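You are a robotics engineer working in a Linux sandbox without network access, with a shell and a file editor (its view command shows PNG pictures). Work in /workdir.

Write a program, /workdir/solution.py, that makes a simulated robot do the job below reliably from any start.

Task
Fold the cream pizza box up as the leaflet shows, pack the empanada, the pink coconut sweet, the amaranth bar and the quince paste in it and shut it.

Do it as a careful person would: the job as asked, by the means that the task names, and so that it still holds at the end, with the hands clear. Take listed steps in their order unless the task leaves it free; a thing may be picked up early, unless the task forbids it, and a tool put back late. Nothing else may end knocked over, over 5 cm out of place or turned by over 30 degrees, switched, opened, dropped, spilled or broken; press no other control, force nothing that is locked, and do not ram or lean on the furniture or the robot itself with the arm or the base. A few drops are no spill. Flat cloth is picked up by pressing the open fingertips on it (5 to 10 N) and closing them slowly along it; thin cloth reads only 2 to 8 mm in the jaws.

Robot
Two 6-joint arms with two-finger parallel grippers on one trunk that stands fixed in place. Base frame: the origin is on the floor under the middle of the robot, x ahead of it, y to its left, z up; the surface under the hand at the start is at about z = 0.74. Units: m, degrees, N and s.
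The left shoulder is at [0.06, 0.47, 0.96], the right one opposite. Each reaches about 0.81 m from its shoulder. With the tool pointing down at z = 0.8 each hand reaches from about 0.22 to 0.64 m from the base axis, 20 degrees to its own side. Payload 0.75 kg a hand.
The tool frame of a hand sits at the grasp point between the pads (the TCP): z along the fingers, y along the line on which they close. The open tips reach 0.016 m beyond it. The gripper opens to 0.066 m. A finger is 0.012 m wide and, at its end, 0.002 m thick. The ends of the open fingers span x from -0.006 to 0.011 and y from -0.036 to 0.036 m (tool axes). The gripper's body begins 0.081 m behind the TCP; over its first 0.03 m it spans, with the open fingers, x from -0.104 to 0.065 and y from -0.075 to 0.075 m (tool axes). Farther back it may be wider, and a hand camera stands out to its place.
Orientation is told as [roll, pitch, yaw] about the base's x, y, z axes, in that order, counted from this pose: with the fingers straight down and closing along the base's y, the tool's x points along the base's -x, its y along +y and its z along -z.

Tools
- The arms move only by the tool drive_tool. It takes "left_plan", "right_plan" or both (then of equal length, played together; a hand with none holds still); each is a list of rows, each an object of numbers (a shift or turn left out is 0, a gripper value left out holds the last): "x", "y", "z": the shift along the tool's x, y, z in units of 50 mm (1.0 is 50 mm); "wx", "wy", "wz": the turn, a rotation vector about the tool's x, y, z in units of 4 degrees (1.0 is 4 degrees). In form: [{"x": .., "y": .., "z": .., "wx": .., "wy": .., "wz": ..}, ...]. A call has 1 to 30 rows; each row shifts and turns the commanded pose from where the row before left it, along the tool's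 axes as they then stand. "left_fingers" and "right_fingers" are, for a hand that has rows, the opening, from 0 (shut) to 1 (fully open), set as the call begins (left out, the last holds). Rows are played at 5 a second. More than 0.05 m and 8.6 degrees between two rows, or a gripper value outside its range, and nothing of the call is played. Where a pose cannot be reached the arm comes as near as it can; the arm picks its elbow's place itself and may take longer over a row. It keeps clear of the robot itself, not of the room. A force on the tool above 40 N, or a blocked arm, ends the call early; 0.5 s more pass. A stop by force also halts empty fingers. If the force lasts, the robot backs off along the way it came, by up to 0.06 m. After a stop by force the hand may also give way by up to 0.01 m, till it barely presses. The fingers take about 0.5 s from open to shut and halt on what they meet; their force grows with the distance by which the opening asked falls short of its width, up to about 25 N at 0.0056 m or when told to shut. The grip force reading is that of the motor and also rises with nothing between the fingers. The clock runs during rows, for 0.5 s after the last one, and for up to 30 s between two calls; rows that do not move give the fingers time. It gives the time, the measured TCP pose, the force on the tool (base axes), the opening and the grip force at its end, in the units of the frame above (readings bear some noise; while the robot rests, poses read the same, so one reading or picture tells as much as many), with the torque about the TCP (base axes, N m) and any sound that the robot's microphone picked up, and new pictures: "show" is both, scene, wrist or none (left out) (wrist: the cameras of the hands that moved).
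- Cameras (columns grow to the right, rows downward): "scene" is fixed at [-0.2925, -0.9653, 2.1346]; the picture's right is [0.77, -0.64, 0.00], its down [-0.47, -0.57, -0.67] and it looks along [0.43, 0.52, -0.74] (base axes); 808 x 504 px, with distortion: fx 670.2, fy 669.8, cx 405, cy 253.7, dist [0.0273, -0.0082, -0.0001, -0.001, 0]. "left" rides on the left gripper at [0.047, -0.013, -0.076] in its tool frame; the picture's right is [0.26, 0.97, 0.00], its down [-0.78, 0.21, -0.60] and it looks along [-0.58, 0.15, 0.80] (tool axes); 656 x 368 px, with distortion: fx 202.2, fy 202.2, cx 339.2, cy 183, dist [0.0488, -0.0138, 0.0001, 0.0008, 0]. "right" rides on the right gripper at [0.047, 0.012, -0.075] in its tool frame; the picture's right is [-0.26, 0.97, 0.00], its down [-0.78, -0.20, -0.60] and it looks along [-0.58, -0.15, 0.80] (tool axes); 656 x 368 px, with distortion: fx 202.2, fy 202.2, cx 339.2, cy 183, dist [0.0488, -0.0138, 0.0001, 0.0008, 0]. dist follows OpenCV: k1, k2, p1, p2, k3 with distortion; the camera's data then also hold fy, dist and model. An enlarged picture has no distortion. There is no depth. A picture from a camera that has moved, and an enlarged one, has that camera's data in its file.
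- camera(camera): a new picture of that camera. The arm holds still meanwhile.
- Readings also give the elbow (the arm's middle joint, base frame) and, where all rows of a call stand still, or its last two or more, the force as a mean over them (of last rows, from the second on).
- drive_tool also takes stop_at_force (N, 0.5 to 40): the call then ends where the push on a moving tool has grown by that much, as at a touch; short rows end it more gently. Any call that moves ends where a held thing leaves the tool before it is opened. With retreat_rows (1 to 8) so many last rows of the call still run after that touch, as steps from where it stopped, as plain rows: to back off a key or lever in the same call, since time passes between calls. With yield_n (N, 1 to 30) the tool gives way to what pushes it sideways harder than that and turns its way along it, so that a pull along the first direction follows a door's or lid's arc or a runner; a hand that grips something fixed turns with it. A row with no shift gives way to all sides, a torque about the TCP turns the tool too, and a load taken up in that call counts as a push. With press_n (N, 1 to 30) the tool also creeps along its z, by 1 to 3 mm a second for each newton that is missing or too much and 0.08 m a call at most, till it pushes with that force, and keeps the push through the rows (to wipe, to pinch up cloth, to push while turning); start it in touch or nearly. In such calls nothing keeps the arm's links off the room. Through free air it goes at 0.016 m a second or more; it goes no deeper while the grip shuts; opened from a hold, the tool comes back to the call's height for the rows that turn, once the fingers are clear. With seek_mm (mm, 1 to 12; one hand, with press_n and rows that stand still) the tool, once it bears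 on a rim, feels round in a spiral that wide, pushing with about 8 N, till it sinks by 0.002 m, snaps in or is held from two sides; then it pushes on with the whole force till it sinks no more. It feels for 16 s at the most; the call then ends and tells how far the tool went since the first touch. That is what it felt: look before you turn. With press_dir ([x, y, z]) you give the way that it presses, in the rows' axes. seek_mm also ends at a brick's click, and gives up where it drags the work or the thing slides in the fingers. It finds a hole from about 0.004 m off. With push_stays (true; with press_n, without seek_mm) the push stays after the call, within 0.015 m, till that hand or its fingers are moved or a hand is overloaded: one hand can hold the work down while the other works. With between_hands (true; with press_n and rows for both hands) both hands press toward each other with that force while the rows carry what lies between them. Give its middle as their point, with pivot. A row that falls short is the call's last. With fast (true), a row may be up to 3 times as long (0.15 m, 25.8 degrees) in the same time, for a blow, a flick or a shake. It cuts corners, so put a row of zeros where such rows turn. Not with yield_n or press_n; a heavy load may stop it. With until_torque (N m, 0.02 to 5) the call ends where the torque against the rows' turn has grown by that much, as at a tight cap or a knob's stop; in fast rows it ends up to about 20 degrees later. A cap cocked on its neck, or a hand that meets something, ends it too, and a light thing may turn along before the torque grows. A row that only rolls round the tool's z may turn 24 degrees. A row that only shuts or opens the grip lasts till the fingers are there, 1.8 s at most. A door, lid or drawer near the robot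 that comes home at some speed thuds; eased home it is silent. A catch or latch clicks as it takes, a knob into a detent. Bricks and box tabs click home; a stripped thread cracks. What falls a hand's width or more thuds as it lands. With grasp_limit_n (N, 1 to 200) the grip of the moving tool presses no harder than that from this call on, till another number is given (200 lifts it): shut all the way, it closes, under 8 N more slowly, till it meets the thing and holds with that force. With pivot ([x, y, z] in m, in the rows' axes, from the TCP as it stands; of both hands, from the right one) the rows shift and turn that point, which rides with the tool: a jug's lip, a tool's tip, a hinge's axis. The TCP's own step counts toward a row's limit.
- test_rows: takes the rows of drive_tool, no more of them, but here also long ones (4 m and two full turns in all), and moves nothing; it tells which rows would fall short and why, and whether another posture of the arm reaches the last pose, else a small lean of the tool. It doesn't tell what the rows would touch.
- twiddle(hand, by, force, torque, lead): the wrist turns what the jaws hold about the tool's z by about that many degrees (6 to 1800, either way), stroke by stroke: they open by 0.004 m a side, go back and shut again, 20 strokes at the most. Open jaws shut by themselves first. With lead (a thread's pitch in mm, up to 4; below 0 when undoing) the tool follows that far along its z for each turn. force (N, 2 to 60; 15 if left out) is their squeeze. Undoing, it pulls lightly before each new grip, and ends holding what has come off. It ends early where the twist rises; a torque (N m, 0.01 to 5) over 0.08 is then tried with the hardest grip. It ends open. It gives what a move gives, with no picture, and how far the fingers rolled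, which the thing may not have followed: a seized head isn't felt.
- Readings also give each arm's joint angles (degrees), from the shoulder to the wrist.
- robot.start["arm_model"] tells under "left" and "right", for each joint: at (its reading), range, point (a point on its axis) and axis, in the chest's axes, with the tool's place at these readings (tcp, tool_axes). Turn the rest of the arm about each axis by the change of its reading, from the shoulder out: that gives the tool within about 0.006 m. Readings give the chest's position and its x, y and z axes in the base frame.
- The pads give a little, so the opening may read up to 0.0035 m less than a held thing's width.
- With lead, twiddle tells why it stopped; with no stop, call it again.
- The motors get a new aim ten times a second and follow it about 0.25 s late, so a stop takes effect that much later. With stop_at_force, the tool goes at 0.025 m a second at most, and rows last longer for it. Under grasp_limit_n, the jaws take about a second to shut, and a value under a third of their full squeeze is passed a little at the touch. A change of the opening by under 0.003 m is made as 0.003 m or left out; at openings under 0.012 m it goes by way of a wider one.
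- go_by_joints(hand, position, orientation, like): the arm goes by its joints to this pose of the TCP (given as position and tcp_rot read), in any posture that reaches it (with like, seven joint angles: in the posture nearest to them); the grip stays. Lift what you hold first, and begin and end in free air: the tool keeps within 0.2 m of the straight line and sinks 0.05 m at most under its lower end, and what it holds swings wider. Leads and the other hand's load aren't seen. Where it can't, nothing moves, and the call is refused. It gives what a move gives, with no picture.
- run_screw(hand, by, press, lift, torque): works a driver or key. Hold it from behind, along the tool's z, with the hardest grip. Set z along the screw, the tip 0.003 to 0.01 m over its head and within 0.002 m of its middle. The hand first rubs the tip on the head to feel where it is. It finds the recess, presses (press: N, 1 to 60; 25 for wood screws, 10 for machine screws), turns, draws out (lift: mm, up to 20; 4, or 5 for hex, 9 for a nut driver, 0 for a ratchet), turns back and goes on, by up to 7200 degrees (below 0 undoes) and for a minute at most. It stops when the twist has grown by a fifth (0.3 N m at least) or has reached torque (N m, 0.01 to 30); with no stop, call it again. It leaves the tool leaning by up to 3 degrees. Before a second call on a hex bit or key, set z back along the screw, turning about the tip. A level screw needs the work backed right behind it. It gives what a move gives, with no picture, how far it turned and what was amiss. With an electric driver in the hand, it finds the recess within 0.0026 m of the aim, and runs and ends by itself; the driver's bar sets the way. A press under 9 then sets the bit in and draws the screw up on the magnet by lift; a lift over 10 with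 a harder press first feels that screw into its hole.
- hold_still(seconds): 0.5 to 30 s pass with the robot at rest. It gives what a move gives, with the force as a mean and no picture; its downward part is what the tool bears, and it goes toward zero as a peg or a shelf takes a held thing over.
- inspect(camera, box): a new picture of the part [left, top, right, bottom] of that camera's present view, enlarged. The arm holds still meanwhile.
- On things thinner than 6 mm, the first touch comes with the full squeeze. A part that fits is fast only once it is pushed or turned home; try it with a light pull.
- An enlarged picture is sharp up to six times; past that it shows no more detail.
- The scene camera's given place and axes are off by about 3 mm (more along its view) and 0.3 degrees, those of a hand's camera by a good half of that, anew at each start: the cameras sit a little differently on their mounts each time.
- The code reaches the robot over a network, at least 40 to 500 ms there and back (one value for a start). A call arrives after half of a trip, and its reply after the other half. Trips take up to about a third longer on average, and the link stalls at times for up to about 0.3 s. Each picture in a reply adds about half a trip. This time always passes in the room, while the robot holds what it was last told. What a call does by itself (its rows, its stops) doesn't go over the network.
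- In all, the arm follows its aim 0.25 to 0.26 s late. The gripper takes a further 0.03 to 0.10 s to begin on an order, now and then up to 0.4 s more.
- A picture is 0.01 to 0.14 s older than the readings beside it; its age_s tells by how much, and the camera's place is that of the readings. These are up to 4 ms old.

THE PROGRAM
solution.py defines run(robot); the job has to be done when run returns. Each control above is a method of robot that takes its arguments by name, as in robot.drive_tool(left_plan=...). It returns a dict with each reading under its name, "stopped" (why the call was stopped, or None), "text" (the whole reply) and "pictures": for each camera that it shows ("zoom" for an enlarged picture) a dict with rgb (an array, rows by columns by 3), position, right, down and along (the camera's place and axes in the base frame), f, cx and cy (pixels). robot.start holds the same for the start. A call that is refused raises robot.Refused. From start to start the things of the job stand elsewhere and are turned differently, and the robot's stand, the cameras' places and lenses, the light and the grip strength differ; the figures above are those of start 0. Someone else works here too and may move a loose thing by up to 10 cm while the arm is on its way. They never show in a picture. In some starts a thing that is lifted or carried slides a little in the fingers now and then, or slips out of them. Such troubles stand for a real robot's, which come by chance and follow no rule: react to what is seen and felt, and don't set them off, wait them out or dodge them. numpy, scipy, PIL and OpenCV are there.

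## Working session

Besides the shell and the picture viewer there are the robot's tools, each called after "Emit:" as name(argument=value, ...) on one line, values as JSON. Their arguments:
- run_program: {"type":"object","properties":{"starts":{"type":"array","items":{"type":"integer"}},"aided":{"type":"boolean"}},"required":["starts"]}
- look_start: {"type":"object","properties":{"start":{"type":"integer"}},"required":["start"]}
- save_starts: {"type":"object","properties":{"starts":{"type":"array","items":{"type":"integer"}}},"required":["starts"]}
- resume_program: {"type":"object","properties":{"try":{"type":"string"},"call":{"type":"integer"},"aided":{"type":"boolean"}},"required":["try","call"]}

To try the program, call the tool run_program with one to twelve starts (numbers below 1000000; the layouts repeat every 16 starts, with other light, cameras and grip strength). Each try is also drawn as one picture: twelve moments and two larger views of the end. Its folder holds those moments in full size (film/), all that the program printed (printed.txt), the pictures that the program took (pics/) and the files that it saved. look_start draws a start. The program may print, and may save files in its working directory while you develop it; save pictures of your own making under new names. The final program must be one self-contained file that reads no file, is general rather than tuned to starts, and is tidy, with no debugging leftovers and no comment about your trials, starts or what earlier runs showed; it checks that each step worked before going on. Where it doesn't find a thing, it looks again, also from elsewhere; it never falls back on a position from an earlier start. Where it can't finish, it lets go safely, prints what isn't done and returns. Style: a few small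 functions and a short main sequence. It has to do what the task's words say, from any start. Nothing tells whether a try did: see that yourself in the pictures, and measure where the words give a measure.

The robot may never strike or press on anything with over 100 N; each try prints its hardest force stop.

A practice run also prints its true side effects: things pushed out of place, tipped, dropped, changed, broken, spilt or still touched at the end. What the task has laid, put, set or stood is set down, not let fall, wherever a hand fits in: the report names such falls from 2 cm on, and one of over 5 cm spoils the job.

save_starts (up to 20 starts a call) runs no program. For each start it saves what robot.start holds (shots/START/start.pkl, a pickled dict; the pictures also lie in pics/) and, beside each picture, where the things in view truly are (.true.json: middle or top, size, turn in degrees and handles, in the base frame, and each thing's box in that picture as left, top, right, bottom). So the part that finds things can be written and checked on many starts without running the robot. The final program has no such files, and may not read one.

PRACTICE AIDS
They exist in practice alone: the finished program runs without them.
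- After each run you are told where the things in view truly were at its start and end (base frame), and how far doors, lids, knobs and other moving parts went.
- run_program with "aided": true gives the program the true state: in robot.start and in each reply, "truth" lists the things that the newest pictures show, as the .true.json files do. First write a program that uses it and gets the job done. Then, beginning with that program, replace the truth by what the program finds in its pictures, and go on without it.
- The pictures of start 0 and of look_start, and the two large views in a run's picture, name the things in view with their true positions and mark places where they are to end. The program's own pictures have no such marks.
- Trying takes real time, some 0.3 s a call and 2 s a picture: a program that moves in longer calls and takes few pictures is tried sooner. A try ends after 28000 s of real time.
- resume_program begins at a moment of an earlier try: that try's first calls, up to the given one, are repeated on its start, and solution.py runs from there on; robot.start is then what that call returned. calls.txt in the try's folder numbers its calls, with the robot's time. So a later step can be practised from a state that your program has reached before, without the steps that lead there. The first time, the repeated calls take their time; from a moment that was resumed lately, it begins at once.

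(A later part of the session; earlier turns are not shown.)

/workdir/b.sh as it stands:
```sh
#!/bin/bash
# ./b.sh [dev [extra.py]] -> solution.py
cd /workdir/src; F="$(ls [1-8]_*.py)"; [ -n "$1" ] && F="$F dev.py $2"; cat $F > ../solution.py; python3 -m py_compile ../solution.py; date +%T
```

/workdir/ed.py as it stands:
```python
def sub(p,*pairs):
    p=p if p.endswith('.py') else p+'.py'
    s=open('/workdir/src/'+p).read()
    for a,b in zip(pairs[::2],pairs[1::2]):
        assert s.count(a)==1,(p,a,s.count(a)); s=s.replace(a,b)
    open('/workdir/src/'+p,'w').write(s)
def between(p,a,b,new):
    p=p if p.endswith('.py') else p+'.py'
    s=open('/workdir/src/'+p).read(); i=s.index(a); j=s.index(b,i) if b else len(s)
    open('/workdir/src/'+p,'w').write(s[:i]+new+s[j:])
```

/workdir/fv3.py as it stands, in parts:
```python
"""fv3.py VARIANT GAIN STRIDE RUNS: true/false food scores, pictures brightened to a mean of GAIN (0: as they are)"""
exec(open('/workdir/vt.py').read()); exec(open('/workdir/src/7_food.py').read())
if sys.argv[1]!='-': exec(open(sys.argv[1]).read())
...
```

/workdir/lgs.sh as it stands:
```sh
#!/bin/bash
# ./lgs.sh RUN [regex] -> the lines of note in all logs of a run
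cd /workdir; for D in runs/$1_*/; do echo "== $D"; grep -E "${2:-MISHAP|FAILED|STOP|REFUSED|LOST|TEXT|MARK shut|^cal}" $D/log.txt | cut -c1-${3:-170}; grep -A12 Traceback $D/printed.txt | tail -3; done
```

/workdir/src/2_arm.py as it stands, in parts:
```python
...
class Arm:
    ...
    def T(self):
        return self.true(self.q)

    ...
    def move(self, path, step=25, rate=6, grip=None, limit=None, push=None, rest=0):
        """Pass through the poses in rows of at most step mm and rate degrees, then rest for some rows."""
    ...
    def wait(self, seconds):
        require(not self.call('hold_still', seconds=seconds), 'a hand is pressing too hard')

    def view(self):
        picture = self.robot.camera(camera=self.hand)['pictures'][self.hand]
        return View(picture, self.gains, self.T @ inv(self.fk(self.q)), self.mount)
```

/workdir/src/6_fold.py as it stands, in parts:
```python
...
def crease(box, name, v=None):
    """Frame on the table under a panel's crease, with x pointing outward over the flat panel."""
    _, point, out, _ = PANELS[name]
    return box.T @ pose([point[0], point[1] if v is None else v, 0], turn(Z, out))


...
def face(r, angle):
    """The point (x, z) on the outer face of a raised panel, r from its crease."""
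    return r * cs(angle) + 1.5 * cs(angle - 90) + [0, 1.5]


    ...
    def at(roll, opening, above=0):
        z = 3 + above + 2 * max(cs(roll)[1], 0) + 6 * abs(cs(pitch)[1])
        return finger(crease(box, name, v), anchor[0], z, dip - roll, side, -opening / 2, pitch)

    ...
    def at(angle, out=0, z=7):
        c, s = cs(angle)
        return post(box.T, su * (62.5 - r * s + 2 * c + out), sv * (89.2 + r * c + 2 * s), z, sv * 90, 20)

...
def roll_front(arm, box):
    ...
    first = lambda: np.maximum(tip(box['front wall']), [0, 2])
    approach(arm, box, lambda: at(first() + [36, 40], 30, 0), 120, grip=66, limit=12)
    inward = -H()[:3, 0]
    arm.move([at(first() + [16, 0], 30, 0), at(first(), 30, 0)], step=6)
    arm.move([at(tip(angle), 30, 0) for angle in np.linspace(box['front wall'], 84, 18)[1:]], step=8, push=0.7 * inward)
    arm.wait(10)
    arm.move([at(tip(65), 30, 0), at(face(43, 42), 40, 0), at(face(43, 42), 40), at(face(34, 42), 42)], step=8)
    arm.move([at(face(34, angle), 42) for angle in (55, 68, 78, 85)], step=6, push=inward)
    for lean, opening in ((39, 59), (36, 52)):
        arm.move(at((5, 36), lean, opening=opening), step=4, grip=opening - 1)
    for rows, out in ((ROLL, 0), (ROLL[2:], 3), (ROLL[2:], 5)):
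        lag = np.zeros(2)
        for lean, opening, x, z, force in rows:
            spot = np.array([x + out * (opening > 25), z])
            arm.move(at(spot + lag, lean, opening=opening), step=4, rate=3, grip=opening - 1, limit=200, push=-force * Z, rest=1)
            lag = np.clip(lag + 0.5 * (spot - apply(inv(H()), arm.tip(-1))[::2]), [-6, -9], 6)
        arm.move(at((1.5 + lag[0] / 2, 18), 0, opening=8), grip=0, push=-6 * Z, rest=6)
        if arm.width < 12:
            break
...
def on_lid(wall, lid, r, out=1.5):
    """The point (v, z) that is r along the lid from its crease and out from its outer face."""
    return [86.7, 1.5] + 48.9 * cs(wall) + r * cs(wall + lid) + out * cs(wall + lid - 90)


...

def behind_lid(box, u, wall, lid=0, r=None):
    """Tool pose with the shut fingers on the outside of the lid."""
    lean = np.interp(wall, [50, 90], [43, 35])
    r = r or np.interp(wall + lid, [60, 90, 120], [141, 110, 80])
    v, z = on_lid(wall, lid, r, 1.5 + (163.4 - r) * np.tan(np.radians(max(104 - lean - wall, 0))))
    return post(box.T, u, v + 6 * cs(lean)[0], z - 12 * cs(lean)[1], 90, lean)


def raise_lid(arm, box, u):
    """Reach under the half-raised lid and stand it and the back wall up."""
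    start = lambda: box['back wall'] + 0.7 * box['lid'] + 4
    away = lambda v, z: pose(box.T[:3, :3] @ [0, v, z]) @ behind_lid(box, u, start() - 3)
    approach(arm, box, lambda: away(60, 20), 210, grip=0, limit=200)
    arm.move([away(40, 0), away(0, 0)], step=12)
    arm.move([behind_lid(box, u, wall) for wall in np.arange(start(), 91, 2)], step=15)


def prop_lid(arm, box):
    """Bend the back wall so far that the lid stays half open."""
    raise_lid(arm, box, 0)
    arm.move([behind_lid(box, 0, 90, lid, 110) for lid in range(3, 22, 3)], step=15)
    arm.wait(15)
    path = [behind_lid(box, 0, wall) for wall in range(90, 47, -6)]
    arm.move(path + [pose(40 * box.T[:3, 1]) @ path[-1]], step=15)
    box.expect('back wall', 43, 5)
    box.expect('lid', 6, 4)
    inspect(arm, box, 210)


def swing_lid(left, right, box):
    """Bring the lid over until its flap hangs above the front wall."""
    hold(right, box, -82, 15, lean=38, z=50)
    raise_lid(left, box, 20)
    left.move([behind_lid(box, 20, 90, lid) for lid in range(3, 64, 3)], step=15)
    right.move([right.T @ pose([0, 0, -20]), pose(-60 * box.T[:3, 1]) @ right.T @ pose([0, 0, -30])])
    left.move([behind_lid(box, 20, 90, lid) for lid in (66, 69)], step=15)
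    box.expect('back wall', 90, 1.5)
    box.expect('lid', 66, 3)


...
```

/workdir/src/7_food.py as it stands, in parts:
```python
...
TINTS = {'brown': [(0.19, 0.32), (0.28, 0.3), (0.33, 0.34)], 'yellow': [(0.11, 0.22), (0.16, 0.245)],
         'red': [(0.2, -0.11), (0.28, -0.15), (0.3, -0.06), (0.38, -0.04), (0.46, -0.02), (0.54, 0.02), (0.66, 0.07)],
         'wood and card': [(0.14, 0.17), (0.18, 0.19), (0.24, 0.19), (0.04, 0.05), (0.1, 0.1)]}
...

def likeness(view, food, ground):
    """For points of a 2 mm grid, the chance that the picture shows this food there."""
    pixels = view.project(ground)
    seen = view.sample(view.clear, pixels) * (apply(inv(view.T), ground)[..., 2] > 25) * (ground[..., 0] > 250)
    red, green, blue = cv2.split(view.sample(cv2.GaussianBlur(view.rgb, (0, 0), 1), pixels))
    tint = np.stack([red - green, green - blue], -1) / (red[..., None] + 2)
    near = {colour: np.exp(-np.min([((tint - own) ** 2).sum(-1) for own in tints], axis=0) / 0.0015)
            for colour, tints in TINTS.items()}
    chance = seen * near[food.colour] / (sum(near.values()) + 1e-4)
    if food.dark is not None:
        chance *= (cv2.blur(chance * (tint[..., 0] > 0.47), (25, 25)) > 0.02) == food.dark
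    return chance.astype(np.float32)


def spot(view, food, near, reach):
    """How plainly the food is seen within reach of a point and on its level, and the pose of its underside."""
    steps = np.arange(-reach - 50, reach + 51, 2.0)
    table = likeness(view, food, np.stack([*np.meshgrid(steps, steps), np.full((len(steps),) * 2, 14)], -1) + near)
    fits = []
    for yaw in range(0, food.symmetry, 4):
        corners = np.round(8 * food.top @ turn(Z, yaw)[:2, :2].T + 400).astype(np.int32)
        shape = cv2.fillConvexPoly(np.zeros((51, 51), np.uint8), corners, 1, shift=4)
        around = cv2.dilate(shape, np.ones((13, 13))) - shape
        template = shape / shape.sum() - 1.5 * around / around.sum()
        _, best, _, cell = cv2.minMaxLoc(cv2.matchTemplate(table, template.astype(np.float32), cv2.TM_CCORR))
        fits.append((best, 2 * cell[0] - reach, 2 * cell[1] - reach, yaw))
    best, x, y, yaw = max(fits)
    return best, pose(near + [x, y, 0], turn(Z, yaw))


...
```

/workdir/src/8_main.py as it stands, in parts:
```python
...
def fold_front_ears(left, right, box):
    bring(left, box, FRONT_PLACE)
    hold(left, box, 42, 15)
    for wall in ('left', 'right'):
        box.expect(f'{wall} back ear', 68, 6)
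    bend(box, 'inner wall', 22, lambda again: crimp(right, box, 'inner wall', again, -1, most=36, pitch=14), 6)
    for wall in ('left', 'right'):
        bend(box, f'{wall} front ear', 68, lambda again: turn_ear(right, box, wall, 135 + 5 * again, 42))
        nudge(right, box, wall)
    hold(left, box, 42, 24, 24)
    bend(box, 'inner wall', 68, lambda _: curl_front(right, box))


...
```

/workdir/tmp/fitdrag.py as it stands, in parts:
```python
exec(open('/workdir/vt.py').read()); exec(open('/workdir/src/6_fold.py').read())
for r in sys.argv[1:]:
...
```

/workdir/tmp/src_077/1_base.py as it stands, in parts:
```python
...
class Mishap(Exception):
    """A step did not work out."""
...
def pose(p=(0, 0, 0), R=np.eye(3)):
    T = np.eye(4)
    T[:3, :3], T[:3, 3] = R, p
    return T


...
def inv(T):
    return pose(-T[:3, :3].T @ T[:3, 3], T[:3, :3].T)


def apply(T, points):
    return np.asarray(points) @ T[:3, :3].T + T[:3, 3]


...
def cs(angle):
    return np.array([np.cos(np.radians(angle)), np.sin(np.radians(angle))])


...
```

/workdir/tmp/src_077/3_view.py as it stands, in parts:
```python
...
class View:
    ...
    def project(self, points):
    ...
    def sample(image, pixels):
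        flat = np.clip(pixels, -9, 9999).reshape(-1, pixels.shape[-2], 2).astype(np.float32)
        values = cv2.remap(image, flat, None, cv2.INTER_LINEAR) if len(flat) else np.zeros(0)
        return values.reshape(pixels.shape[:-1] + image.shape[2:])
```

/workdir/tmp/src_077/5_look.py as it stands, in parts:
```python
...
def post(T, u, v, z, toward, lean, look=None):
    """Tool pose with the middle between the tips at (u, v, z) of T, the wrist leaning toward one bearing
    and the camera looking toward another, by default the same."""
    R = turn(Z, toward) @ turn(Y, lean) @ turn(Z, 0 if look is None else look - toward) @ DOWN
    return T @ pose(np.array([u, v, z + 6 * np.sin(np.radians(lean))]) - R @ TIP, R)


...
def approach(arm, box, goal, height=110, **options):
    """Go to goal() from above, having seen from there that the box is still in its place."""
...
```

```bash
cd /workdir && cat tmp/rl.py | head -30; for r in 074 075 077 078; do echo == $r; ./lgs.sh $r 'MISHAP|FAILED|STOP|REFUSED' 150; done; python3 tmp/rl.py 075 077 078 | head -50
```

```text
"""rl.py RUNS: first steps of the roll: outer tip v, inner tip v/z, grip, FW, IW, other hand's force"""
import re,glob,sys
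for r in sorted(sum([glob.glob('/workdir/runs/%s_start*'%a) for a in sys.argv[1:]],[])):
    st={'FW':0,'IW':0,'WT':0}; out=[]; on=False
    for l in open(r+'/trace.txt'):
        for k,v in re.findall(r'(FW|IW|WT)(-?\d+)',l.split('|F|')[-1]): st[k]=int(v)
        if 'roll_front' not in l or re.search(r' [lr]J ',l): continue
        m=re.search(r' r(\w+) \+\[(\S+)\] -\[(\S+)\] w([\d.]+) g(\d+) .*\|F\|(\d+)/(\d+)',l); a=[float(x) for x in m[2].split(',')]; b=[float(x) for x in m[3].split(',')]
        if a[0]>45 and a[2]>75: on=True
        if on and len(out)<6: out.append('%d,%d/%d,%d g%s F%d I%d'%(-b[1],b[2],-a[1],a[2],m[5],st['FW'],st['IW']))
    print(r.split('/')[-1].replace('_start','.'),' | '.join(out))
== 074
== runs/074_start24/
  STOP level_front stopped in row 3 (right hand): the force on the tool passed its limit 
MISHAP the right hand met something play:259<move:250<level_front:1066<press_front:1052<fold_front:1433 FW89 WT91 IW88 SL90 FL90 BL62 SR90 FR90 BR62
MISHAP the left hand cannot reach there joints:163<travel:275<approach:720<sweep:908<bend:1379<fold_lid_panels:1456 FW89 WT91 IW88 LF11 SL90 FL90 BL11
== runs/074_start48/
  STOP roll_front stopped in row 3 (right hand): the held thing left the tool; the comma
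  STOP level_front stopped in row 3 (right hand): the force on the tool passed its limit 
MISHAP the right hand met something play:259<move:250<level_front:1066<press_front:1052<fold_front:1433 FW90 WT90 IW89 SL89 FL90 BL62 SR89 FR90 BR61
== runs/074_start52/
  STOP roll_front stopped in row 2 (right hand): the held thing left the tool; the comma
  STOP roll_front stopped in row 2 (right hand): the held thing left the tool; the comma
== runs/074_start54/
== runs/074_start55/
  STOP level_front stopped in row 3 (right hand): the force on the tool passed its limit 
MISHAP the right hand met something play:259<move:250<level_front:1066<press_front:1052<fold_front:1433 FW90 WT92 IW87 SL90 FL90 BL62 SR90 FR90 BR62
== runs/074_start57/
MISHAP the box is not where it was inspect:734<sweep:928<bend:1379<fold_lid_panels:1455 FW89 WT90 IW89 LF11 SL90 FL90 BL97 WL44 SR90 FR90 BR90 WR13
== runs/074_start58/
  STOP roll_front stopped in row 2 (right hand): the held thing left the tool; the comma
== runs/074_start61/
  STOP roll_front stopped in row 2 (right hand): the held thing left the tool; the comma
  STOP roll_front stopped in row 2 (right hand): the held thing left the tool; the comma
  STOP press_front stopped in row 3 (left hand): the force on the tool passed its limit a
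MISHAP the left hand met something play:259<move:250<press_front:1047<fold_front:1433 FW90 WT80 IW100 SL89 FL90 BL62 SR89 FR90 BR64
== runs/074_start63/
MISHAP the left side does not stay folded bend:1380<fold_sides:1407 SL12 SR24
== 075
== runs/075_start64/
MISHAP the right hand cannot reach there joints:163<move:239<crimp:897<bend:1393<fold_front_ears:1433 WT6 IW48 SL76 FL-10 BL68 SR74 FR-8 BR69
  STOP put stopped in row 7 (right hand): the held thing left the tool; the comma
== runs/075_start65/
  STOP roll_front stopped in row 2 (right hand): the held thing left the tool; the comma
== runs/075_start66/
  STOP roll_front stopped in row 2 (right hand): the held thing left the tool; the comma
  STOP take stopped in row 4 (right hand): the held thing left the tool; the comma
== runs/075_start67/
== runs/075_start68/
== runs/075_start69/
== runs/075_start70/
== runs/075_start71/
  STOP crimp:IW stopped in row 1 (right hand): the force on the tool passed its limit 
MISHAP the right hand was stopped play:259<move:250<crimp:903<bend:1393<fold_front_ears:1433 IW16 SL77 FL-6 BL65 SR76 FR-14 BR67
== runs/075_start72/
== runs/075_start73/
  STOP level_front stopped in row 2 (right hand): the force on the tool passed its limit 
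MISHAP the right hand was stopped play:259<move:250<level_front:1074<press_front:1065<fold_front:1448 FW90 WT78 IW101 SL89 FL90 BL62 SR89 FR90 BR65
== runs/075_start74/
== runs/075_start75/
  STOP roll_front stopped in row 2 (right hand): the held thing left the tool; the comma
== 077
== runs/077_start76/
MISHAP the box is not where it was put:1328<put:1745<carry:1367<pack_one:1386<pack:1504 FW89 WT84 IW95 BW62 LID8 LF60 SL89 FL90 BL89 WL93 SR89 FR90 BR
MISHAP the box does not slide to its working place bring:866<pack:1501 FW90 WT83 IW96 BW36 LID5 LF60 SL89 FL90 BL89 WL93 SR89 FR90 BR89 WR94
MISHAP the box does not slide to its working place bring:866<pack:1501 FW90 WT83 IW96 BW37 LID6 LF60 SL89 FL90 BL89 WL93 SR89 FR90 BR89 WR94
FAILED pack
== runs/077_start77/
MISHAP the right hand was stopped play:259<move:250<take:1287<pack_one:1384<pack:1504 FW89 WT85 IW94 BW42 LID7 LF62 SL89 FL90 BL89 WL92 SR89 FR90 BR91
MISHAP the right hand was stopped play:259<move:250<take:1287<pack_one:1384<pack:1504 FW89 WT85 IW94 BW41 LID7 LF62 SL89 FL90 BL89 WL92 SR89 FR90 BR91
MISHAP the right hand was stopped play:259<move:250<take:1287<pack_one:1384<pack:1504 FW89 WT85 IW94 BW41 LID7 LF62 SL89 FL90 BL89 WL92 SR89 FR90 BR91
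FAILED pack
== runs/077_start78/
MISHAP the right hand cannot reach there joints:163<move:239<turn_ear:964<bend:1402<fold_front_ears:1444 WT18 IW8 SL84 FL-4 BL65 SR76 FR-6 BR66
MISHAP the right hand cannot reach there joints:163<move:239<turn_ear:964<bend:1402<fold_front_ears:1444 WT18 IW8 SL84 FL-4 BL65 SR76 FR-6 BR66
MISHAP the right hand cannot reach there joints:163<travel:275<approach:732<turn_ear:957<bend:1402<fold_front_ears:1444 WT17 IW8 SL84 FL-4 BL65 SR76 F
FAILED fold_front_ears
== runs/077_start79/
  STOP roll_front stopped in row 2 (left hand): the force on the tool passed its limit a
MISHAP the right hand was stopped play:259<move:250<roll_front:1039<fold_front:1456 FW91 IW81 SL78 FL91 BL64 SR80 FR91 BR66
  STOP roll_front stopped in row 2 (left hand): the force on the tool passed its limit a
MISHAP the right hand was stopped play:259<move:250<roll_front:1039<fold_front:1456 FW91 IW84 SL78 FL92 BL64 SR79 FR81 BR66
== runs/077_start80/
  STOP set_down stopped in row 5 (right hand): the held thing left the tool; the comma
== runs/077_start81/
== runs/077_start82/
MISHAP the right hand cannot reach there joints:163<move:239<crimp:898<bend:1402<fold_front_ears:1442 WT9 IW33 SL77 FL-8 BL66 SR75 FR-14 BR65
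  STOP roll_front stopped in row 3 (right hand): the held thing left the tool; the comma
== runs/077_start83/
  STOP roll_front stopped in row 2 (right hand): the held thing left the tool; the comma
== runs/077_start84/
  STOP roll_front stopped in row 2 (right hand): the held thing left the tool; the comma
== runs/077_start85/
  STOP roll_front stopped in row 2 (right hand): the held thing left the tool; the comma
== 078
== runs/078_start86/
  STOP roll_front stopped in row 3 (right hand): the held thing left the tool; the comma
  STOP roll_front stopped (right hand): the held thing left the tool; the commanded pose
== runs/078_start87/
== runs/078_start88/
  STOP roll_front stopped in row 4 (right hand): the held thing left the tool; the comma
  STOP roll_front stopped in row 4 (right hand): the held thing left the tool; the comma
  STOP roll_front stopped in row 2 (right hand): the held thing left the tool; the comma
  STOP roll_front stopped (right hand): the held thing left the tool; the commanded pose
  STOP crimp:WR stopped in row 3 (left hand): the held thing left the tool; the comman
== runs/078_start89/
  STOP roll_front stopped in row 2 (right hand): the held thing left the tool; the comma
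  STOP roll_front stopped in row 2 (right hand): the held thing left the tool; the comma
== runs/078_start90/
  STOP swing_lid stopped in row 16 (left hand): the force on the tool passed its limit 
MISHAP the left hand was stopped play:259<move:250<swing_lid:1150<shut:1514 FW90 WT87 IW92 BW60 LID63 LF62 SL90 FL90 BL90 WL93 SR90 FR90 BR92 WR94
  STOP swing_lid stopped in row 17 (left hand): the force on the tool passed its limit 
MISHAP the left hand was stopped play:259<move:250<swing_lid:1150<shut:1514 FW90 WT87 IW92 BW60 LID63 LF62 SL90 FL90 BL90 WL92 SR90 FR90 BR89 WR94
  STOP swing_lid stopped in row 20 (left hand): the force on the tool passed its limit 
MISHAP the left hand was stopped play:259<move:250<swing_lid:1150<shut:1514 FW90 WT86 IW93 BW60 LID63 LF62 SL89 FL90 BL90 WL90 SR90 FR90 BR89 WR94
FAILED shut
== runs/078_start91/
MISHAP the inner wall does not come down roll_front:1045<fold_front:1458 FW86 IW131 SL90 FL89 BL62 SR90 FR89 BR64
  STOP pinch_ear:righ stopped in row 3 (left hand): the held thing left the tool; the comman
== runs/078_start92/
  STOP roll_front stopped in row 2 (right hand): the held thing left the tool; the comma
== runs/078_start93/
  STOP crimp:IW stopped in row 5 (right hand): the force on the tool passed its limit 
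MISHAP the right hand was stopped play:259<move:250<crimp:898<bend:1404<fold_front_ears:1444 IW4 SL79 FL-10 BL65 SR76 FR-12 BR66
  STOP put stopped in row 14 (right hand): the held thing left the tool; the comm
== runs/078_start94/
== runs/078_start95/
  STOP roll_front stopped in row 3 (right hand): the held thing left the tool; the comma
== runs/078_start96/
  STOP roll_front stopped in row 4 (right hand): the held thing left the tool; the comma
MISHAP the right hand cannot reach there joints:163<travel:275<hover:1273<pack_one:1381<pack:1506 FW89 WT88 IW91 BW42 LID6 LF61 SL89 FL90 BL89 WL94 SR
MISHAP the pink coconut sweet cannot be found pack_one:1383<pack:1506 FW89 WT88 IW91 BW42 LID6 LF61 SL89 FL90 BL89 WL94 SR89 FR90 BR89 WR96
MISHAP the pink coconut sweet cannot be found pack_one:1383<pack:1506 FW89 WT88 IW91 BW42 LID6 LF61 SL89 FL90 BL89 WL94 SR89 FR90 BR89 WR96
FAILED pack
== runs/078_start98/
  STOP crimp:SL stopped in row 2 (left hand): the force on the tool passed its limit a
MISHAP the left hand was stopped play:259<move:250<crimp:904<bend:1404<fold_sides:1429 SL11 SR12
075.64 91,40/43,85 g2 F85 I87 | 95,39/58,63 g0 F81 I90 | 93,43/54,56 g2 F87 I95 | 89,46/52,52 g7 F90 I99 | 97,17/64,19 g2 F90 I133 | 94,17/67,17 g3 F90 I132
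075.65 90,40/42,85 g0 F88 I88 | 95,40/58,64 g1 F82 I88 | 95,40/55,54 g1 F86 I98 | 98,27/62,32 g1 F90 I128 | 96,26/63,28 g2 F90 I128 | 92,22/64,22 g2 F90 I128
075.66 89,42/41,86 g0 F90 I88 | 94,40/57,65 g1 F82 I88 | 93,39/54,53 g1 F86 I100 | 97,27/60,32 g1 F90 I127 | 95,27/62,28 g2 F90 I127 | 92,22/64,22 g2 F90 I127
075.67 90,38/42,83 g0 F88 I88 | 93,40/57,64 g0 F84 I86 | 93,42/54,55 g1 F88 I95 | 89,44/52,51 g4 F90 I100 | 96,28/63,29 g2 F90 I125 | 94,17/66,17 g3 F90 I126
075.68 90,40/41,85 g0 F89 I73 | 93,39/57,64 g0 F84 I87 | 93,40/54,53 g1 F88 I98 | 98,28/62,33 g0 F90 I128 | 95,26/63,28 g2 F90 I128 | 93,22/66,23 g2 F90 I128
075.69 88,40/40,85 g0 F90 I88 | 93,40/56,65 g1 F84 I86 | 92,41/53,55 g1 F89 I94 | 89,44/52,51 g5 F90 I99 | 95,23/62,25 g3 F90 I126 | 94,18/66,18 g3 F90 I126
075.70 91,37/42,82 g0 F87 I74 | 93,39/56,63 g1 F84 I87 | 92,40/53,53 g1 F89 I96 | 92,36/56,42 g3 F89 I110 | 91,35/58,38 g2 F89 I112 | 89,32/61,34 g8 F89 I115
075.71 89,40/41,85 g0 F90 I89 | 93,39/56,64 g0 F84 I88 | 92,41/53,54 g2 F89 I97 | 98,26/63,31 g1 F90 I131 | 96,25/63,26 g2 F90 I131 | 92,21/64,21 g2 F90 I130
075.72 89,40/41,85 g0 F90 I84 | 92,40/55,64 g0 F86 I84 | 92,43/52,57 g2 F90 I91 | 89,45/52,52 g3 F90 I97 | 93,30/60,33 g3 F90 I118 | 90,25/62,26 g4 F90 I118
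075.73 91,40/43,85 g0 F87 I72 | 95,41/58,65 g0 F82 I86 | 94,42/55,56 g1 F87 I95 | 93,34/58,40 g2 F90 I118 | 94,30/61,32 g3 F90 I121 | 91,24/63,25 g3 F90 I121
075.74 90,42/42,87 g1 F88 I74 | 95,42/58,66 g0 F82 I85 | 95,41/56,54 g1 F85 I98 | 100,25/63,30 g1 F90 I134 | 97,25/64,26 g2 F90 I134 | 93,22/65,23 g3 F90 I134
075.75 91,38/42,83 g0 F87 I74 | 94,40/57,64 g0 F83 I88 | 92,44/53,57 g2 F89 I91 | 89,46/53,52 g3 F91 I96 | 92,38/58,41 g3 F90 I109 | 89,36/60,38 g15 F90 I114
077.76 90,40/42,84 g0 F89 I88 | 94,40/58,65 g0 F83 I87 | 93,41/54,54 g1 F88 I96 | 96,28/60,33 g1 F90 I127 | 96,27/63,29 g2 F90 I127 | 94,23/66,23 g3 F90 I127
077.77 91,38/42,83 g0 F88 I88 | 95,41/58,65 g0 F83 I87 | 94,40/54,54 g1 F88 I97 | 95,32/58,38 g2 F90 I117 | 94,32/61,35 g2 F90 I117 | 92,27/63,28 g3 F90 I118
077.78 
077.79 90,41/41,86 g0 F88 I81 | 88,47/55,77 g1 F91 I81 | 153,90/98,122 g0 F51 I83 | 154,72/99,104 g0 F51 I83 | 119,32/64,64 g0 F51 I83 | 91,51/35,83 g1 F87 I83
077.80 91,38/42,83 g1 F88 I87 | 94,40/58,64 g0 F82 I87 | 93,42/53,56 g2 F88 I94 | 88,45/51,52 g5 F91 I99 | 96,29/63,31 g2 F90 I122 | 94,18/65,19 g3 F90 I123
077.81 92,39/44,84 g0 F86 I88 | 94,41/58,65 g0 F83 I88 | 94,39/55,53 g1 F86 I100 | 99,27/63,32 g2 F90 I131 | 96,26/63,27 g1 F90 I131 | 92,23/64,23 g2 F90 I131
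077.82 91,42/42,87 g0 F88 I87 | 94,41/57,66 g1 F84 I87 | 93,42/54,56 g1 F89 I94 | 89,45/52,52 g6 F91 I98 | 93,29/60,31 g3 F90 I120 | 89,19/63,20 g2 F90 I120
077.83 91,39/42,84 g1 F89 I89 | 96,40/59,64 g0 F82 I88 | 93,41/54,55 g1 F88 I96 | 98,27/63,32 g2 F90 I129 | 96,26/64,28 g2 F90 I129 | 93,22/65,22 g3 F90 I128
077.84 91,37/42,82 g0 F88 I72 | 94,40/57,64 g0 F84 I87 | 92,41/53,55 g2 F90 I94 | 89,44/52,51 g5 F91 I99 | 94,30/61,32 g2 F90 I120 | 91,23/63,24 g4 F90 I120
077.85 90,42/42,87 g0 F88 I86 | 94,41/57,65 g1 F82 I86 | 95,41/56,54 g1 F85 I97 | 97,27/61,32 g1 F90 I128 | 96,27/63,28 g1 F90 I128 | 92,21/65,22 g2 F90 I128
078.86 90,40/41,85 g0 F89 I88 | 94,34/49,70 g1 F80 I88 | 94,34/52,64 g1 F82 I89 | 92,37/55,61 g1 F85 I90 | 92,40/52,54 g1 F90 I95 | 95,31/59,37 g2 F90 I119
078.87 91,34/43,78 g1 F86 I88 | 95,33/49,70 g1 F79 I88 | 94,34/52,64 g0 F81 I88 | 92,37/55,61 g1 F85 I88 | 91,41/52,54 g1 F90 I95 | 92,36/55,42 g2 F90 I110
078.88 90,42/42,87 g0 F89 I90 | 95,37/50,73 g1 F81 I90 | 95,35/53,67 g1 F80 I90 | 94,37/57,61 g1 F84 I90 | 92,40/53,53 g2 F90 I97 | 92,35/56,41 g2 F90 I111
078.89 90,37/41,82 g0 F88 I86 | 94,35/49,71 g1 F82 I86 | 94,35/53,65 g0 F82 I88 | 93,37/56,61 g0 F84 I91 | 91,41/51,54 g1 F90 I94 | 89,40/53,45 g1 F90 I105
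078.90 89,39/41,84 g1 F89 I88 | 94,35/49,72 g1 F82 I88 | 94,35/52,65 g0 F82 I88 | 92,37/55,61 g1 F86 I88 | 91,41/52,54 g0 F91 I94 | 91,38/55,44 g2 F91 I108
078.91 91,37/42,81 g0 F87 I73 | 95,34/50,71 g0 F79 I83 | 99,33/55,64 g9 F72 I98 | 97,33/54,62 g19 F74 I100 | 98,36/52,51 g17 F74 I111 | 96,33/52,40 g19 F78 I123
078.92 91,38/42,83 g0 F88 I90 | 93,38/48,75 g1 F85 I90 | 95,36/54,66 g0 F80 I90 | 93,37/56,62 g1 F84 I90 | 91,40/52,53 g1 F90 I96 | 91,39/54,45 g3 F90 I105
078.93 91,39/43,83 g0 F88 I72 | 96,36/50,73 g3 F79 I79 | 100,35/56,67 g10 F72 I92 | 103,33/61,60 g31 F66 I109 | 101,34/57,48 g29 F70 I120 | 101,34/56,40 g28 F73 I121
078.94 93,35/44,80 g0 F83 I89 | 97,33/52,69 g1 F75 I89 | 96,34/54,65 g0 F77 I92 | 94,37/57,61 g1 F82 I92 | 92,41/53,55 g2 F89 I95 | 88,44/51,51 g5 F91 I100
078.95 89,39/40,84 g0 F89 I73 | 93,36/48,73 g0 F83 I79 | 94,35/51,66 g1 F81 I88 | 91,37/55,61 g1 F86 I89 | 92,40/53,53 g1 F90 I97 | 94,33/58,38 g1 F90 I116
078.96 90,40/42,84 g1 F90 I88 | 96,35/50,72 g0 F81 I88 | 95,35/53,65 g1 F81 I90 | 93,37/57,61 g2 F85 I91 | 92,41/53,55 g1 F91 I95 | 94,36/57,42 g2 F91 I111
078.98 91,44/43,88 g0 F86 I73 | 97,38/52,75 g1 F78 I78 | 100,36/56,68 g9 F72 I92 | 104,34/62,61 g25 F65 I109 | 101,36/57,50 g31 F70 I120 | 102,36/56,42 g30 F71 I122
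```

```bash
cd /workdir && cp -r src tmp/src_078 && cat > tmp/e.py <<'EOF'
from ed import *
sub('6_fold.py',
"""    for lean, opening in ((39, 59), (36, 52)):
        arm.move(at((5, 36), lean, opening=opening), step=4, grip=opening - 1)
""",
"""    arm.move(at(face(34, 85), 42, opening=57), grip=56, push=inward)
""")
sub('8_main.py', "most=36, pitch=14", "most=38, pitch=13")
between('7_food.py', 'def likeness', 'def spot', '''def mismatch(colour, clipped, brightest, tint):
    """How far colours are from a tint, once their over-exposed channels are restored to suit it."""
    shade = np.array([1, 1 - tint[0], 1 - sum(tint)])
    level = np.minimum((colour / shade).max(-1), brightest)
    colour = np.maximum(colour, clipped * level[..., None] * shade)
    return ((-np.diff(colour) / (colour[..., :1] + 2) - tint) ** 2).sum(-1)


def likeness(view, food, ground):
    """For points of a 2 mm grid, the chance that the picture shows this food there."""
    pixels = view.project(ground)
    seen = view.sample(view.clear, pixels) * (apply(inv(view.T), ground)[..., 2] > 25) * (ground[..., 0] > 250)
    colour, raw = (view.sample(cv2.GaussianBlur(image, (0, 0), 1), pixels) for image in (view.rgb, view.raw))
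    light, near = cv2.blur(seen * colour[..., 0], (45, 45)) / (cv2.blur(seen, (45, 45)) + 0.01), {}
    for name, tints in TINTS.items():
        brightest = light * (1.14 if name == 'wood and card' else 1.5)
        near[name] = np.exp(-np.min([mismatch(colour, raw > 247, brightest, tint) for tint in tints], axis=0) / 0.0015)
    chance = seen * near[food.colour] / (sum(near.values()) + 1e-4)
    if food.dark is not None:
        chance *= (cv2.blur(chance * (colour[..., 1] < 0.53 * colour[..., 0]), (25, 25)) > 0.02) == food.dark
    return chance.astype(np.float32)


''')
EOF
PYTHONPATH=. python3 tmp/e.py && ./b.sh dev && cat fv3.py | head -40; grep -n "raise_lid\|swing_lid" runs/078_start90/trace.txt | head -40; cat runs/078_start90/log.txt | tail -25
```

```text
05:44:05
"""fv3.py VARIANT GAIN STRIDE RUNS: true/false food scores, pictures brightened to a mean of GAIN (0: as they are)"""
exec(open('/workdir/vt.py').read()); exec(open('/workdir/src/7_food.py').read())
if sys.argv[1]!='-': exec(open(sys.argv[1]).read())
from collections import defaultdict
from multiprocessing import Pool
cv2.setNumThreads(1)
GAIN,STRIDE=float(sys.argv[2]),int(sys.argv[3])
def false_score(v,food,near,reach,R):
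    c=v.clear.copy(); pts=np.vstack([v.project(apply(R,np.insert(food.top*1.15,2,z,axis=1))) for z in (0,21)])
    if (apply(inv(v.T),R[:3,3])[2]>25): cv2.fillConvexPoly(v.clear,cv2.convexHull(pts.clip(-3000,3000).astype(np.int32)),0)
    s=spot(v,food,near,reach); v.clear=c; return s
def one(r):
    out=[]; fs=sorted(glob.glob(r+'/data/*food.pkl')); D=[pickle.load(open(f,'rb')) for f in fs]
    M=[d['views'][-1][0][0]['rgb'].mean() for d in D if d['tag']=='hover']
    if not M: return out
    k=GAIN/np.mean(M) if GAIN else 1; o=int(r.split('start')[1])%STRIDE
    for f,d in list(zip(fs,D))[o::STRIDE]:
        food=[x for x in FOODS if x.name==d['food']][0]; t=d['truth'].get(food.name)
        if t is None: continue
        R=d['G']@pose([1000*t['centre'][0],1000*t['centre'][1],1000*t['foot_top_z'][0]],turn(Z,t['yaw'])); p,g,C,m=d['views'][-1][0]
        if k>1: p=dict(p,rgb=(p['rgb']*k).clip(0,254.6).round())
        v=View(p,g,C,m); near=np.r_[d['near'],749][:3]
        inreach=np.abs(R[:2,3]-near[:2]).max()<d['reach']; vis=v.sample(v.clear,v.project(apply(R,np.insert(food.top*.7,2,20,axis=1)))[None]).mean()
        if 12<t.get('tilt',0)<168 or abs(R[2,3]-near[2])>12: vis=0
        ts,T=spot(v,food,np.r_[R[:2,3],near[2]],10); fsx,F=false_score(v,food,near,d['reach'],R)
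        out.append((r.split('/')[3][1:3]+'.'+r.split('start')[1]+':'+f.split('/')[-1][:3],d['tag']+('0' if d['reach']>200 else ''),food.name[:4],ts if inreach and vis>.9 else np.nan,fsx,np.linalg.norm((T-R)[:2,3]),food.plain))
    return out
if __name__=='__main__':
    runs=[r for a in sys.argv[4:] for r in sorted(glob.glob(f'/workdir/runs/{a}*'))]
    rows=sum(Pool(2).map(one,runs,1),[]); G=defaultdict(list)
    for r in rows: G[r[2],r[1]].append(r)
    for k in sorted(G):
        if k[1]=='put': continue
        t=sorted([r for r in G[k] if r[3]==r[3]],key=lambda r:r[3]); f=sorted(G[k],key=lambda r:-r[4])
        print(*k,len(t),'true',*['%.2f(%s)'%(r[3],r[0]) for r in t[:2]],'p15 %.2f med %.2f'%tuple(np.percentile([r[3] for r in t] or [0],[15,50])),'| false',*['%.2f(%s)'%(r[4],r[0]) for r in f[:2]],'err %.1f'%np.percentile([r[5] for r in t] or [0],90),'miss %d fool %d'%(sum(r[3]<r[6] for r in t),sum(r[4]>max(r[6],r[3] if r[3]==r[3] else 0) for r in f)))
425:1072.1 raise_lid:732 l2 +[3,300,195.7] -[3,260,196.8] w39.8 g0 F[0,1,-7] |F|7/13  
426:1076.4 raise_lid:732 l17 +[1,338,201.4] -[1,338,201.4] w0.0 g26 F[9,-1,-2] |F|9/12  
427:1079.7 raise_lid:736 l6 +[-2,336,67.5] -[-2,336,67.5] w0.0 g26 F[2,0,3] |F|4/13  
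428:1081.8 raise_lid:1130 l7 +[0,276,47.7] -[0,276,47.7] w0.0 g26 F[-7,4,4] |F|9/13  
429:1088.5 raise_lid:1131 l30 +[0,118,162.6] -[0,118,162.6] w0.0 g26 F[-8,8,0] |F|12/12 BW75 LID9 
430:1090.0 raise_lid:1131 l4 +[-0,94,156.6] -[-0,94,156.6] w0.0 g26 F[-9,10,0] |F|13/12 BW84 
532:1350.2 raise_lid:732 l30 +[14,255,202.0] -[14,255,202.0] w0.0 g25 F[-8,4,0] |F|9/11  
533:1351.3 raise_lid:732 l2 +[17,252,199.6] -[17,252,199.6] w0.0 g24 F[-10,5,-0] |F|11/10  
534:1354.1 raise_lid:736 l1 +[23,249,177.4] -[23,249,177.4] w0.0 g24 F[-3,3,3] |F|5/10 WT87 
535:1356.2 raise_lid:1130 l7 +[23,192,160.0] -[23,192,160.0] w0.0 g24 F[-8,8,5] |F|12/11 LID62 
536:1360.0 raise_lid:1131 l16 +[19,86,156.4] -[19,86,156.4] w0.0 g24 F[-9,9,-0] |F|13/11 LID59 
537:1363.9 swing_lid:1150 l21 +[20,54,136.7] -[20,54,136.7] w0.0 g0 F[10,-8,1] |F|13/3 BW60 LID63 BR94 box408,-53,-8 stopped in row 16 (left hand): the force
554:1415.2 raise_lid:732 l20 +[21,260,200.0] -[21,260,200.0] w0.0 g25 F[-4,1,1] |F|5/12  
555:1417.1 raise_lid:736 l2 +[20,259,168.2] -[20,259,168.2] w0.0 g25 F[2,0,4] |F|4/12  
556:1419.2 raise_lid:1130 l7 +[21,198,149.3] -[21,198,149.3] w0.0 g25 F[-9,6,3] |F|11/11  
557:1423.3 raise_lid:1131 l17 +[20,88,158.5] -[20,88,158.5] w0.0 g25 F[-12,9,-1] |F|15/11 BW51 LID55 
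558:1427.3 swing_lid:1150 l21 +[22,54,137.0] -[22,54,137.0] w0.0 g0 F[9,-8,1] |F|12/5 BW60 LID63 box426,-57,-16 stopped in row 17 (left hand): the force
575:1478.4 raise_lid:732 l20 +[20,262,199.2] -[20,262,199.2] w0.0 g24 F[-15,4,-2] |F|16/12  
576:1480.3 raise_lid:736 l2 +[19,260,169.1] -[19,260,169.1] w0.0 g24 F[3,-0,4] |F|5/12  
577:1482.3 raise_lid:1130 l7 +[19,199,149.8] -[19,199,149.8] w0.0 g24 F[-12,6,2] |F|14/12  
578:1486.5 raise_lid:1131 l17 +[22,89,157.6] -[22,89,157.6] w0.0 g24 F[-7,7,0] |F|10/13 BW51 LID55 
579:1491.2 swing_lid:1150 l21 +[23,54,137.1] -[23,54,137.1] w0.0 g0 F[10,-9,0] |F|14/4 WT86 BW60 LID63 WL90 box442,-62,-24 stopped in row 20 (left hand): the force
  width 44.5 z 14.3
108 packed pink 0.93 [-1  1  0  0] [-29 -32   3] 152
  width 30.4 z 14.3
111 put  | OFF [-1 -2  1] BW+6
114 packed quin 0.92 [ 0  0  0 -2] [ 30 -34   3] -90
116 packed empa 0.87 [ 3  1  0 -3] [-32  37   3] -89
117 packed amar 0.48 [1 0 0 2] [30 34  3] -90
118 packed pink 0.96 [-1  1  0  0] [-29 -32   3] 152
119 packed quin 0.00 None [ 30 -34   3] -90
121 packed quin 0.94 [0 0 0 2] [ 30 -34   3] -90
MARK pack 1329.3 [388. -46.] 0 FW89 WT87 IW92 BW43 LID8 LF62 SL90 FL90 BL90 WL93 SR90 FR90 BR89 WR94 19:32
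FOODS empa [-32  37   3] y-89 t0; amar [30 34  3] y-90 t0; pink [-29 -32   3] y152 t0; quin [ 30 -34   3] y-90 t0;
122 hold  | OFF [ 1 -4  1] BW+6
123 raise_lid  | OFF [ 0 -8  0]
  STOP swing_lid stopped in row 16 (left hand): the force on the tool passed its limit 
MISHAP the left hand was stopped play:259<move:250<swing_lid:1150<shut:1514 FW90 WT87 IW92 BW60 LID63 LF62 SL90 FL90 BL90 WL93 SR90 FR90 BR92 WR94
124 find:LID BW28 LID38 BR89 moved [16  1 -6]
126 raise_lid  | OFF [ 1 -6  0]
  STOP swing_lid stopped in row 17 (left hand): the force on the tool passed its limit 
MISHAP the left hand was stopped play:259<move:250<swing_lid:1150<shut:1514 FW90 WT87 IW92 BW60 LID63 LF62 SL90 FL90 BL90 WL92 SR90 FR90 BR89 WR94
127 find:LID BW28 LID38 moved [17  4 -8]
129 raise_lid  | OFF [ 0 -6  0]
  STOP swing_lid stopped in row 20 (left hand): the force on the tool passed its limit 
MISHAP the left hand was stopped play:259<move:250<swing_lid:1150<shut:1514 FW90 WT86 IW93 BW60 LID63 LF62 SL89 FL90 BL90 WL90 SR90 FR90 BR89 WR94
FAILED shut
```

```bash
cd /workdir && cat > tmp/e.py <<'EOF'
from ed import *
between('6_fold.py', 'def behind_lid', 'def prop_lid', '''def behind_lid(box, u, wall, lid=0, r=None):
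    """Tool pose with the shut fingers on the outside of the lid, r from its crease."""
    lean = np.interp(wall, [50, 90], [43, 35])
    r = r or np.interp(wall + lid, [60, 90, 120], [141, 110, 80])
    v, z = on_lid(wall, lid, r, 1.5 + (163.4 - r) * np.tan(np.radians(max(104 - lean - wall - lid, 0))))
    return post(box.T, u, v + 6 * cs(lean)[0], z - 12 * cs(lean)[1], 90, lean)


def raise_lid(arm, box, u, lid=0, r=None):
    """Reach under the half-raised lid, stand the back wall up and bring the lid to an angle with it.
    A lid whose crease has gone limp is pushed close to that crease, so that the wall follows."""
    limp = box['lid'] * (box['lid'] > 20)
    start = lambda: 0.75 * (box['back wall'] + 0.7 * box['lid']) + 9 - 0.7 * limp
    at = lambda wall: behind_lid(box, u, wall, limp, limp and np.interp(wall + limp, [60, 80, 100], [141, 125, 30]))
    away = lambda v, z: pose(box.T[:3, :3] @ [0, v, z]) @ at(start() - 3)
    approach(arm, box, lambda: away(60, 20), 210, grip=0, limit=200)
    arm.move([away(40, 0), away(0, 0)], step=12)
    arm.move([at(wall) for wall in np.arange(start(), 91, 2)], step=15)
    arm.move([behind_lid(box, u, 90, angle, 30 if limp else r) for angle in np.arange(min(limp + 3, lid), lid + 1, 3)], step=15)


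''')
sub('6_fold.py',
"""    raise_lid(arm, box, 0)
    arm.move([behind_lid(box, 0, 90, lid, 110) for lid in range(3, 22, 3)], step=15)
""", """    raise_lid(arm, box, 0, 21, 110)
""",
"""    raise_lid(left, box, 20)
    left.move([behind_lid(box, 20, 90, lid) for lid in range(3, 64, 3)], step=15)
""", """    raise_lid(left, box, 20, 60)
    left.move(behind_lid(box, 20, 90, 63), step=15)
""")
EOF
PYTHONPATH=. python3 tmp/e.py && cat > src/x_lid.py <<'EOF'

tuck0, TRIED = tuck_lid, []
def tuck_lid(left, right, box):
    if not TRIED:
        TRIED.append(1); left.wait(3)
        raise Mishap('injected')
    return tuck0(left, right, box)
EOF
./b.sh dev x_lid.py; R=078_start90; t=$(grep "^MARK pack " runs/$R/log.txt|cut -d' ' -f3); awk -v t=$t '$4=="hold_still" && ($2-t)^2<0.02 {print $1}' runs/$R/calls.txt; python3 fv3.py - 0 6 078_start96 078_start9 | cut -c1-200
```

```text
05:44:20
777
amar hover 2 true 0.52(78.93:118) 0.65(78.95:102) p15 0.54 med 0.59 | false 0.10(78.95:102) 0.08(78.96:125) err 3.8 miss 0 fool 0
amar hover0 3 true 0.54(78.94:101) 0.87(78.96:118) p15 0.64 med 0.87 | false 0.19(78.96:118) 0.19(78.96:118) err 2.7 miss 0 fool 0
amar packed 4 true 0.55(78.93:137) 0.62(78.91:132) p15 0.58 med 0.64 | false 0.07(78.91:132) 0.06(78.93:137) err 3.4 miss 0 fool 0
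empa hover 2 true 0.86(78.93:109) 0.87(78.91:122) p15 0.87 med 0.87 | false 0.07(78.93:109) 0.02(78.91:122) err 2.7 miss 0 fool 0
empa hover0 3 true 0.45(78.96:096) 0.45(78.96:096) p15 0.45 med 0.45 | false 0.11(78.96:096) 0.11(78.96:096) err 8.2 miss 2 fool 0
empa packed 1 true 0.87(78.94:120) p15 0.87 med 0.87 | false 0.00(78.94:120) err 2.8 miss 0 fool 0
pink hover0 3 true 0.95(78.92:110) 0.96(78.96:161) p15 0.95 med 0.96 | false 0.47(78.96:167) 0.47(78.96:167) err 2.0 miss 0 fool 0
pink packed 3 true 0.95(78.95:112) 0.96(78.93:128) p15 0.95 med 0.96 | false 0.56(78.90:118) 0.00(78.95:112) err 2.0 miss 0 fool 0
quin hover 2 true 0.89(78.91:140) 0.91(78.98:111) p15 0.89 med 0.90 | false 0.00(78.98:111) 0.00(78.91:140) err 2.7 miss 0 fool 0
quin hover0 1 true 0.83(78.90:109) p15 0.83 med 0.83 | false 0.37(78.90:109) err 2.8 miss 0 fool 0
quin packed 2 true 0.72(78.98:120) 0.92(78.91:149) p15 0.75 med 0.82 | false 0.00(78.91:149) 0.00(78.98:120) err 1.8 miss 0 fool 0
```

Emit:
resume_program(try="078_start90", call=777, aided=true)

```text
start 90: the program ran to its end; ended at 1510 s after 79 calls; force stops 0; side effects: none; picture: runs/079_start90/film.png
truly, at the start (base frame, m): cream pizza box middle [0.517, 0.189, 0.741], turned -29.0 degrees; empanada middle [0.442, -0.297, 0.759], turned 152.0 degrees; cream pizza box inside top [0.518, 0.19, 0.743], turned -29.0 degrees; pink coconut sweet middle [0.477, -0.217, 0.759], turned 62.0 degrees; amaranth bar middle [0.568, -0.266, 0.758], turned 148.0 degrees; quince paste middle [0.534, -0.343, 0.758], turned 156.0 degrees; sweets board middle [0.505, -0.28, 0.744], turned 62.0 degrees; cream pizza box left front ear middle [0.37, 0.141, 0.741], turned to -0.0 degrees (shut 90.0, open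 0.0); cream pizza box inner wall middle [0.437, 0.043, 0.741], turned to 0.0 degrees (shut 90.0, open 0.0); cream pizza box wall top middle [0.45, 0.067, 0.741], turned to -0.0 degrees (shut 90.0, open 0.0); cream pizza box front wall middle [0.464, 0.091, 0.741], turned to -0.0 degrees (shut 90.0, open 0.0); cream pizza box left side middle [0.424, 0.24, 0.741], turned to 0.0 degrees (shut 90.0, open 0.0); cream pizza box right front ear middle [0.556, 0.039, 0.741], turned to -0.0 degrees (shut 90.0, open 0.0)
truly, at the end (base frame, m): cream pizza box middle [0.389, -0.047, 0.741], turned 0.0 degrees; empanada middle [0.357, -0.009, 0.753], turned -90.0 degrees; cream pizza box inside top [0.389, -0.045, 0.743], turned 0.0 degrees; pink coconut sweet middle [0.359, -0.078, 0.753], turned 152.0 degrees; amaranth bar middle [0.418, -0.013, 0.752], turned -90.0 degrees; quince paste middle [0.419, -0.08, 0.752], turned -90.0 degrees; cream pizza box wall top middle [0.389, -0.13, 0.791], turned to 87.0 degrees (shut 90.0, open 0.0); cream pizza box lid flap middle [0.389, 0.055, 0.952], turned to 61.5 degrees (shut 90.0, open 0.0); cream pizza box left front ear middle [0.336, -0.13, 0.766], turned to 89.6 degrees (shut 90.0, open 0.0); cream pizza box front wall middle [0.389, -0.133, 0.766], turned to 89.4 degrees (shut 90.0, open 0.0); cream pizza box inner wall middle [0.389, -0.126, 0.767], turned to 92.1 degrees (shut 90.0, open 0.0); cream pizza box lid middle [0.389, 0.072, 0.861], turned to 40.0 degrees (shut 90.0, open 0.0); cream pizza box left lid wing middle [0.313, 0.053, 0.864], turned to 93.2 degrees (shut 90.0, open 0.0); cream pizza box left side middle [0.307, -0.046, 0.766], turned to 89.7 degrees (shut 90.0, open 0.0); cream pizza box right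 lid wing middle [0.465, 0.053, 0.864], turned to 94.3 degrees (shut 90.0, open 0.0); sweets board middle [0.506, -0.28, 0.744], turned 62.0 degrees
truly, parts that move: cream pizza box left front ear turns from 90 (shut) to 0 (open) degrees: -0 at the start, -26.6 to 136.5 on the way, 89.6 at the end; cream pizza box inner wall turns from 90 (shut) to 0 (open) degrees: 0 at the start, 0 to 148 on the way, 92.1 at the end; cream pizza box wall top turns from 90 (shut) to 0 (open) degrees: -0 at the start, -0 to 88.7 on the way, 87 at the end; cream pizza box front wall turns from 90 (shut) to 0 (open) degrees: -0 at the start, -0.1 to 90.6 on the way, 89.4 at the end; cream pizza box left side turns from 90 (shut) to 0 (open) degrees: 0 at the start, 0 to 139.8 on the way, 89.7 at the end; cream pizza box right front ear turns from 90 (shut) to 0 (open) degrees: -0 at the start, -24.9 to 137.1 on the way, 89.6 at the end; cream pizza box right side turns from 90 (shut) to 0 (open) degrees: 0 at the start, 0 to 140.9 on the way, 89.5 at the end; cream pizza box back wall turns from 90 (shut) to 0 (open) degrees: -0 at the start, -0.1 to 90.5 on the way, 49.8 at the end
shut: injected
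shut: the lid does not stay shut
```

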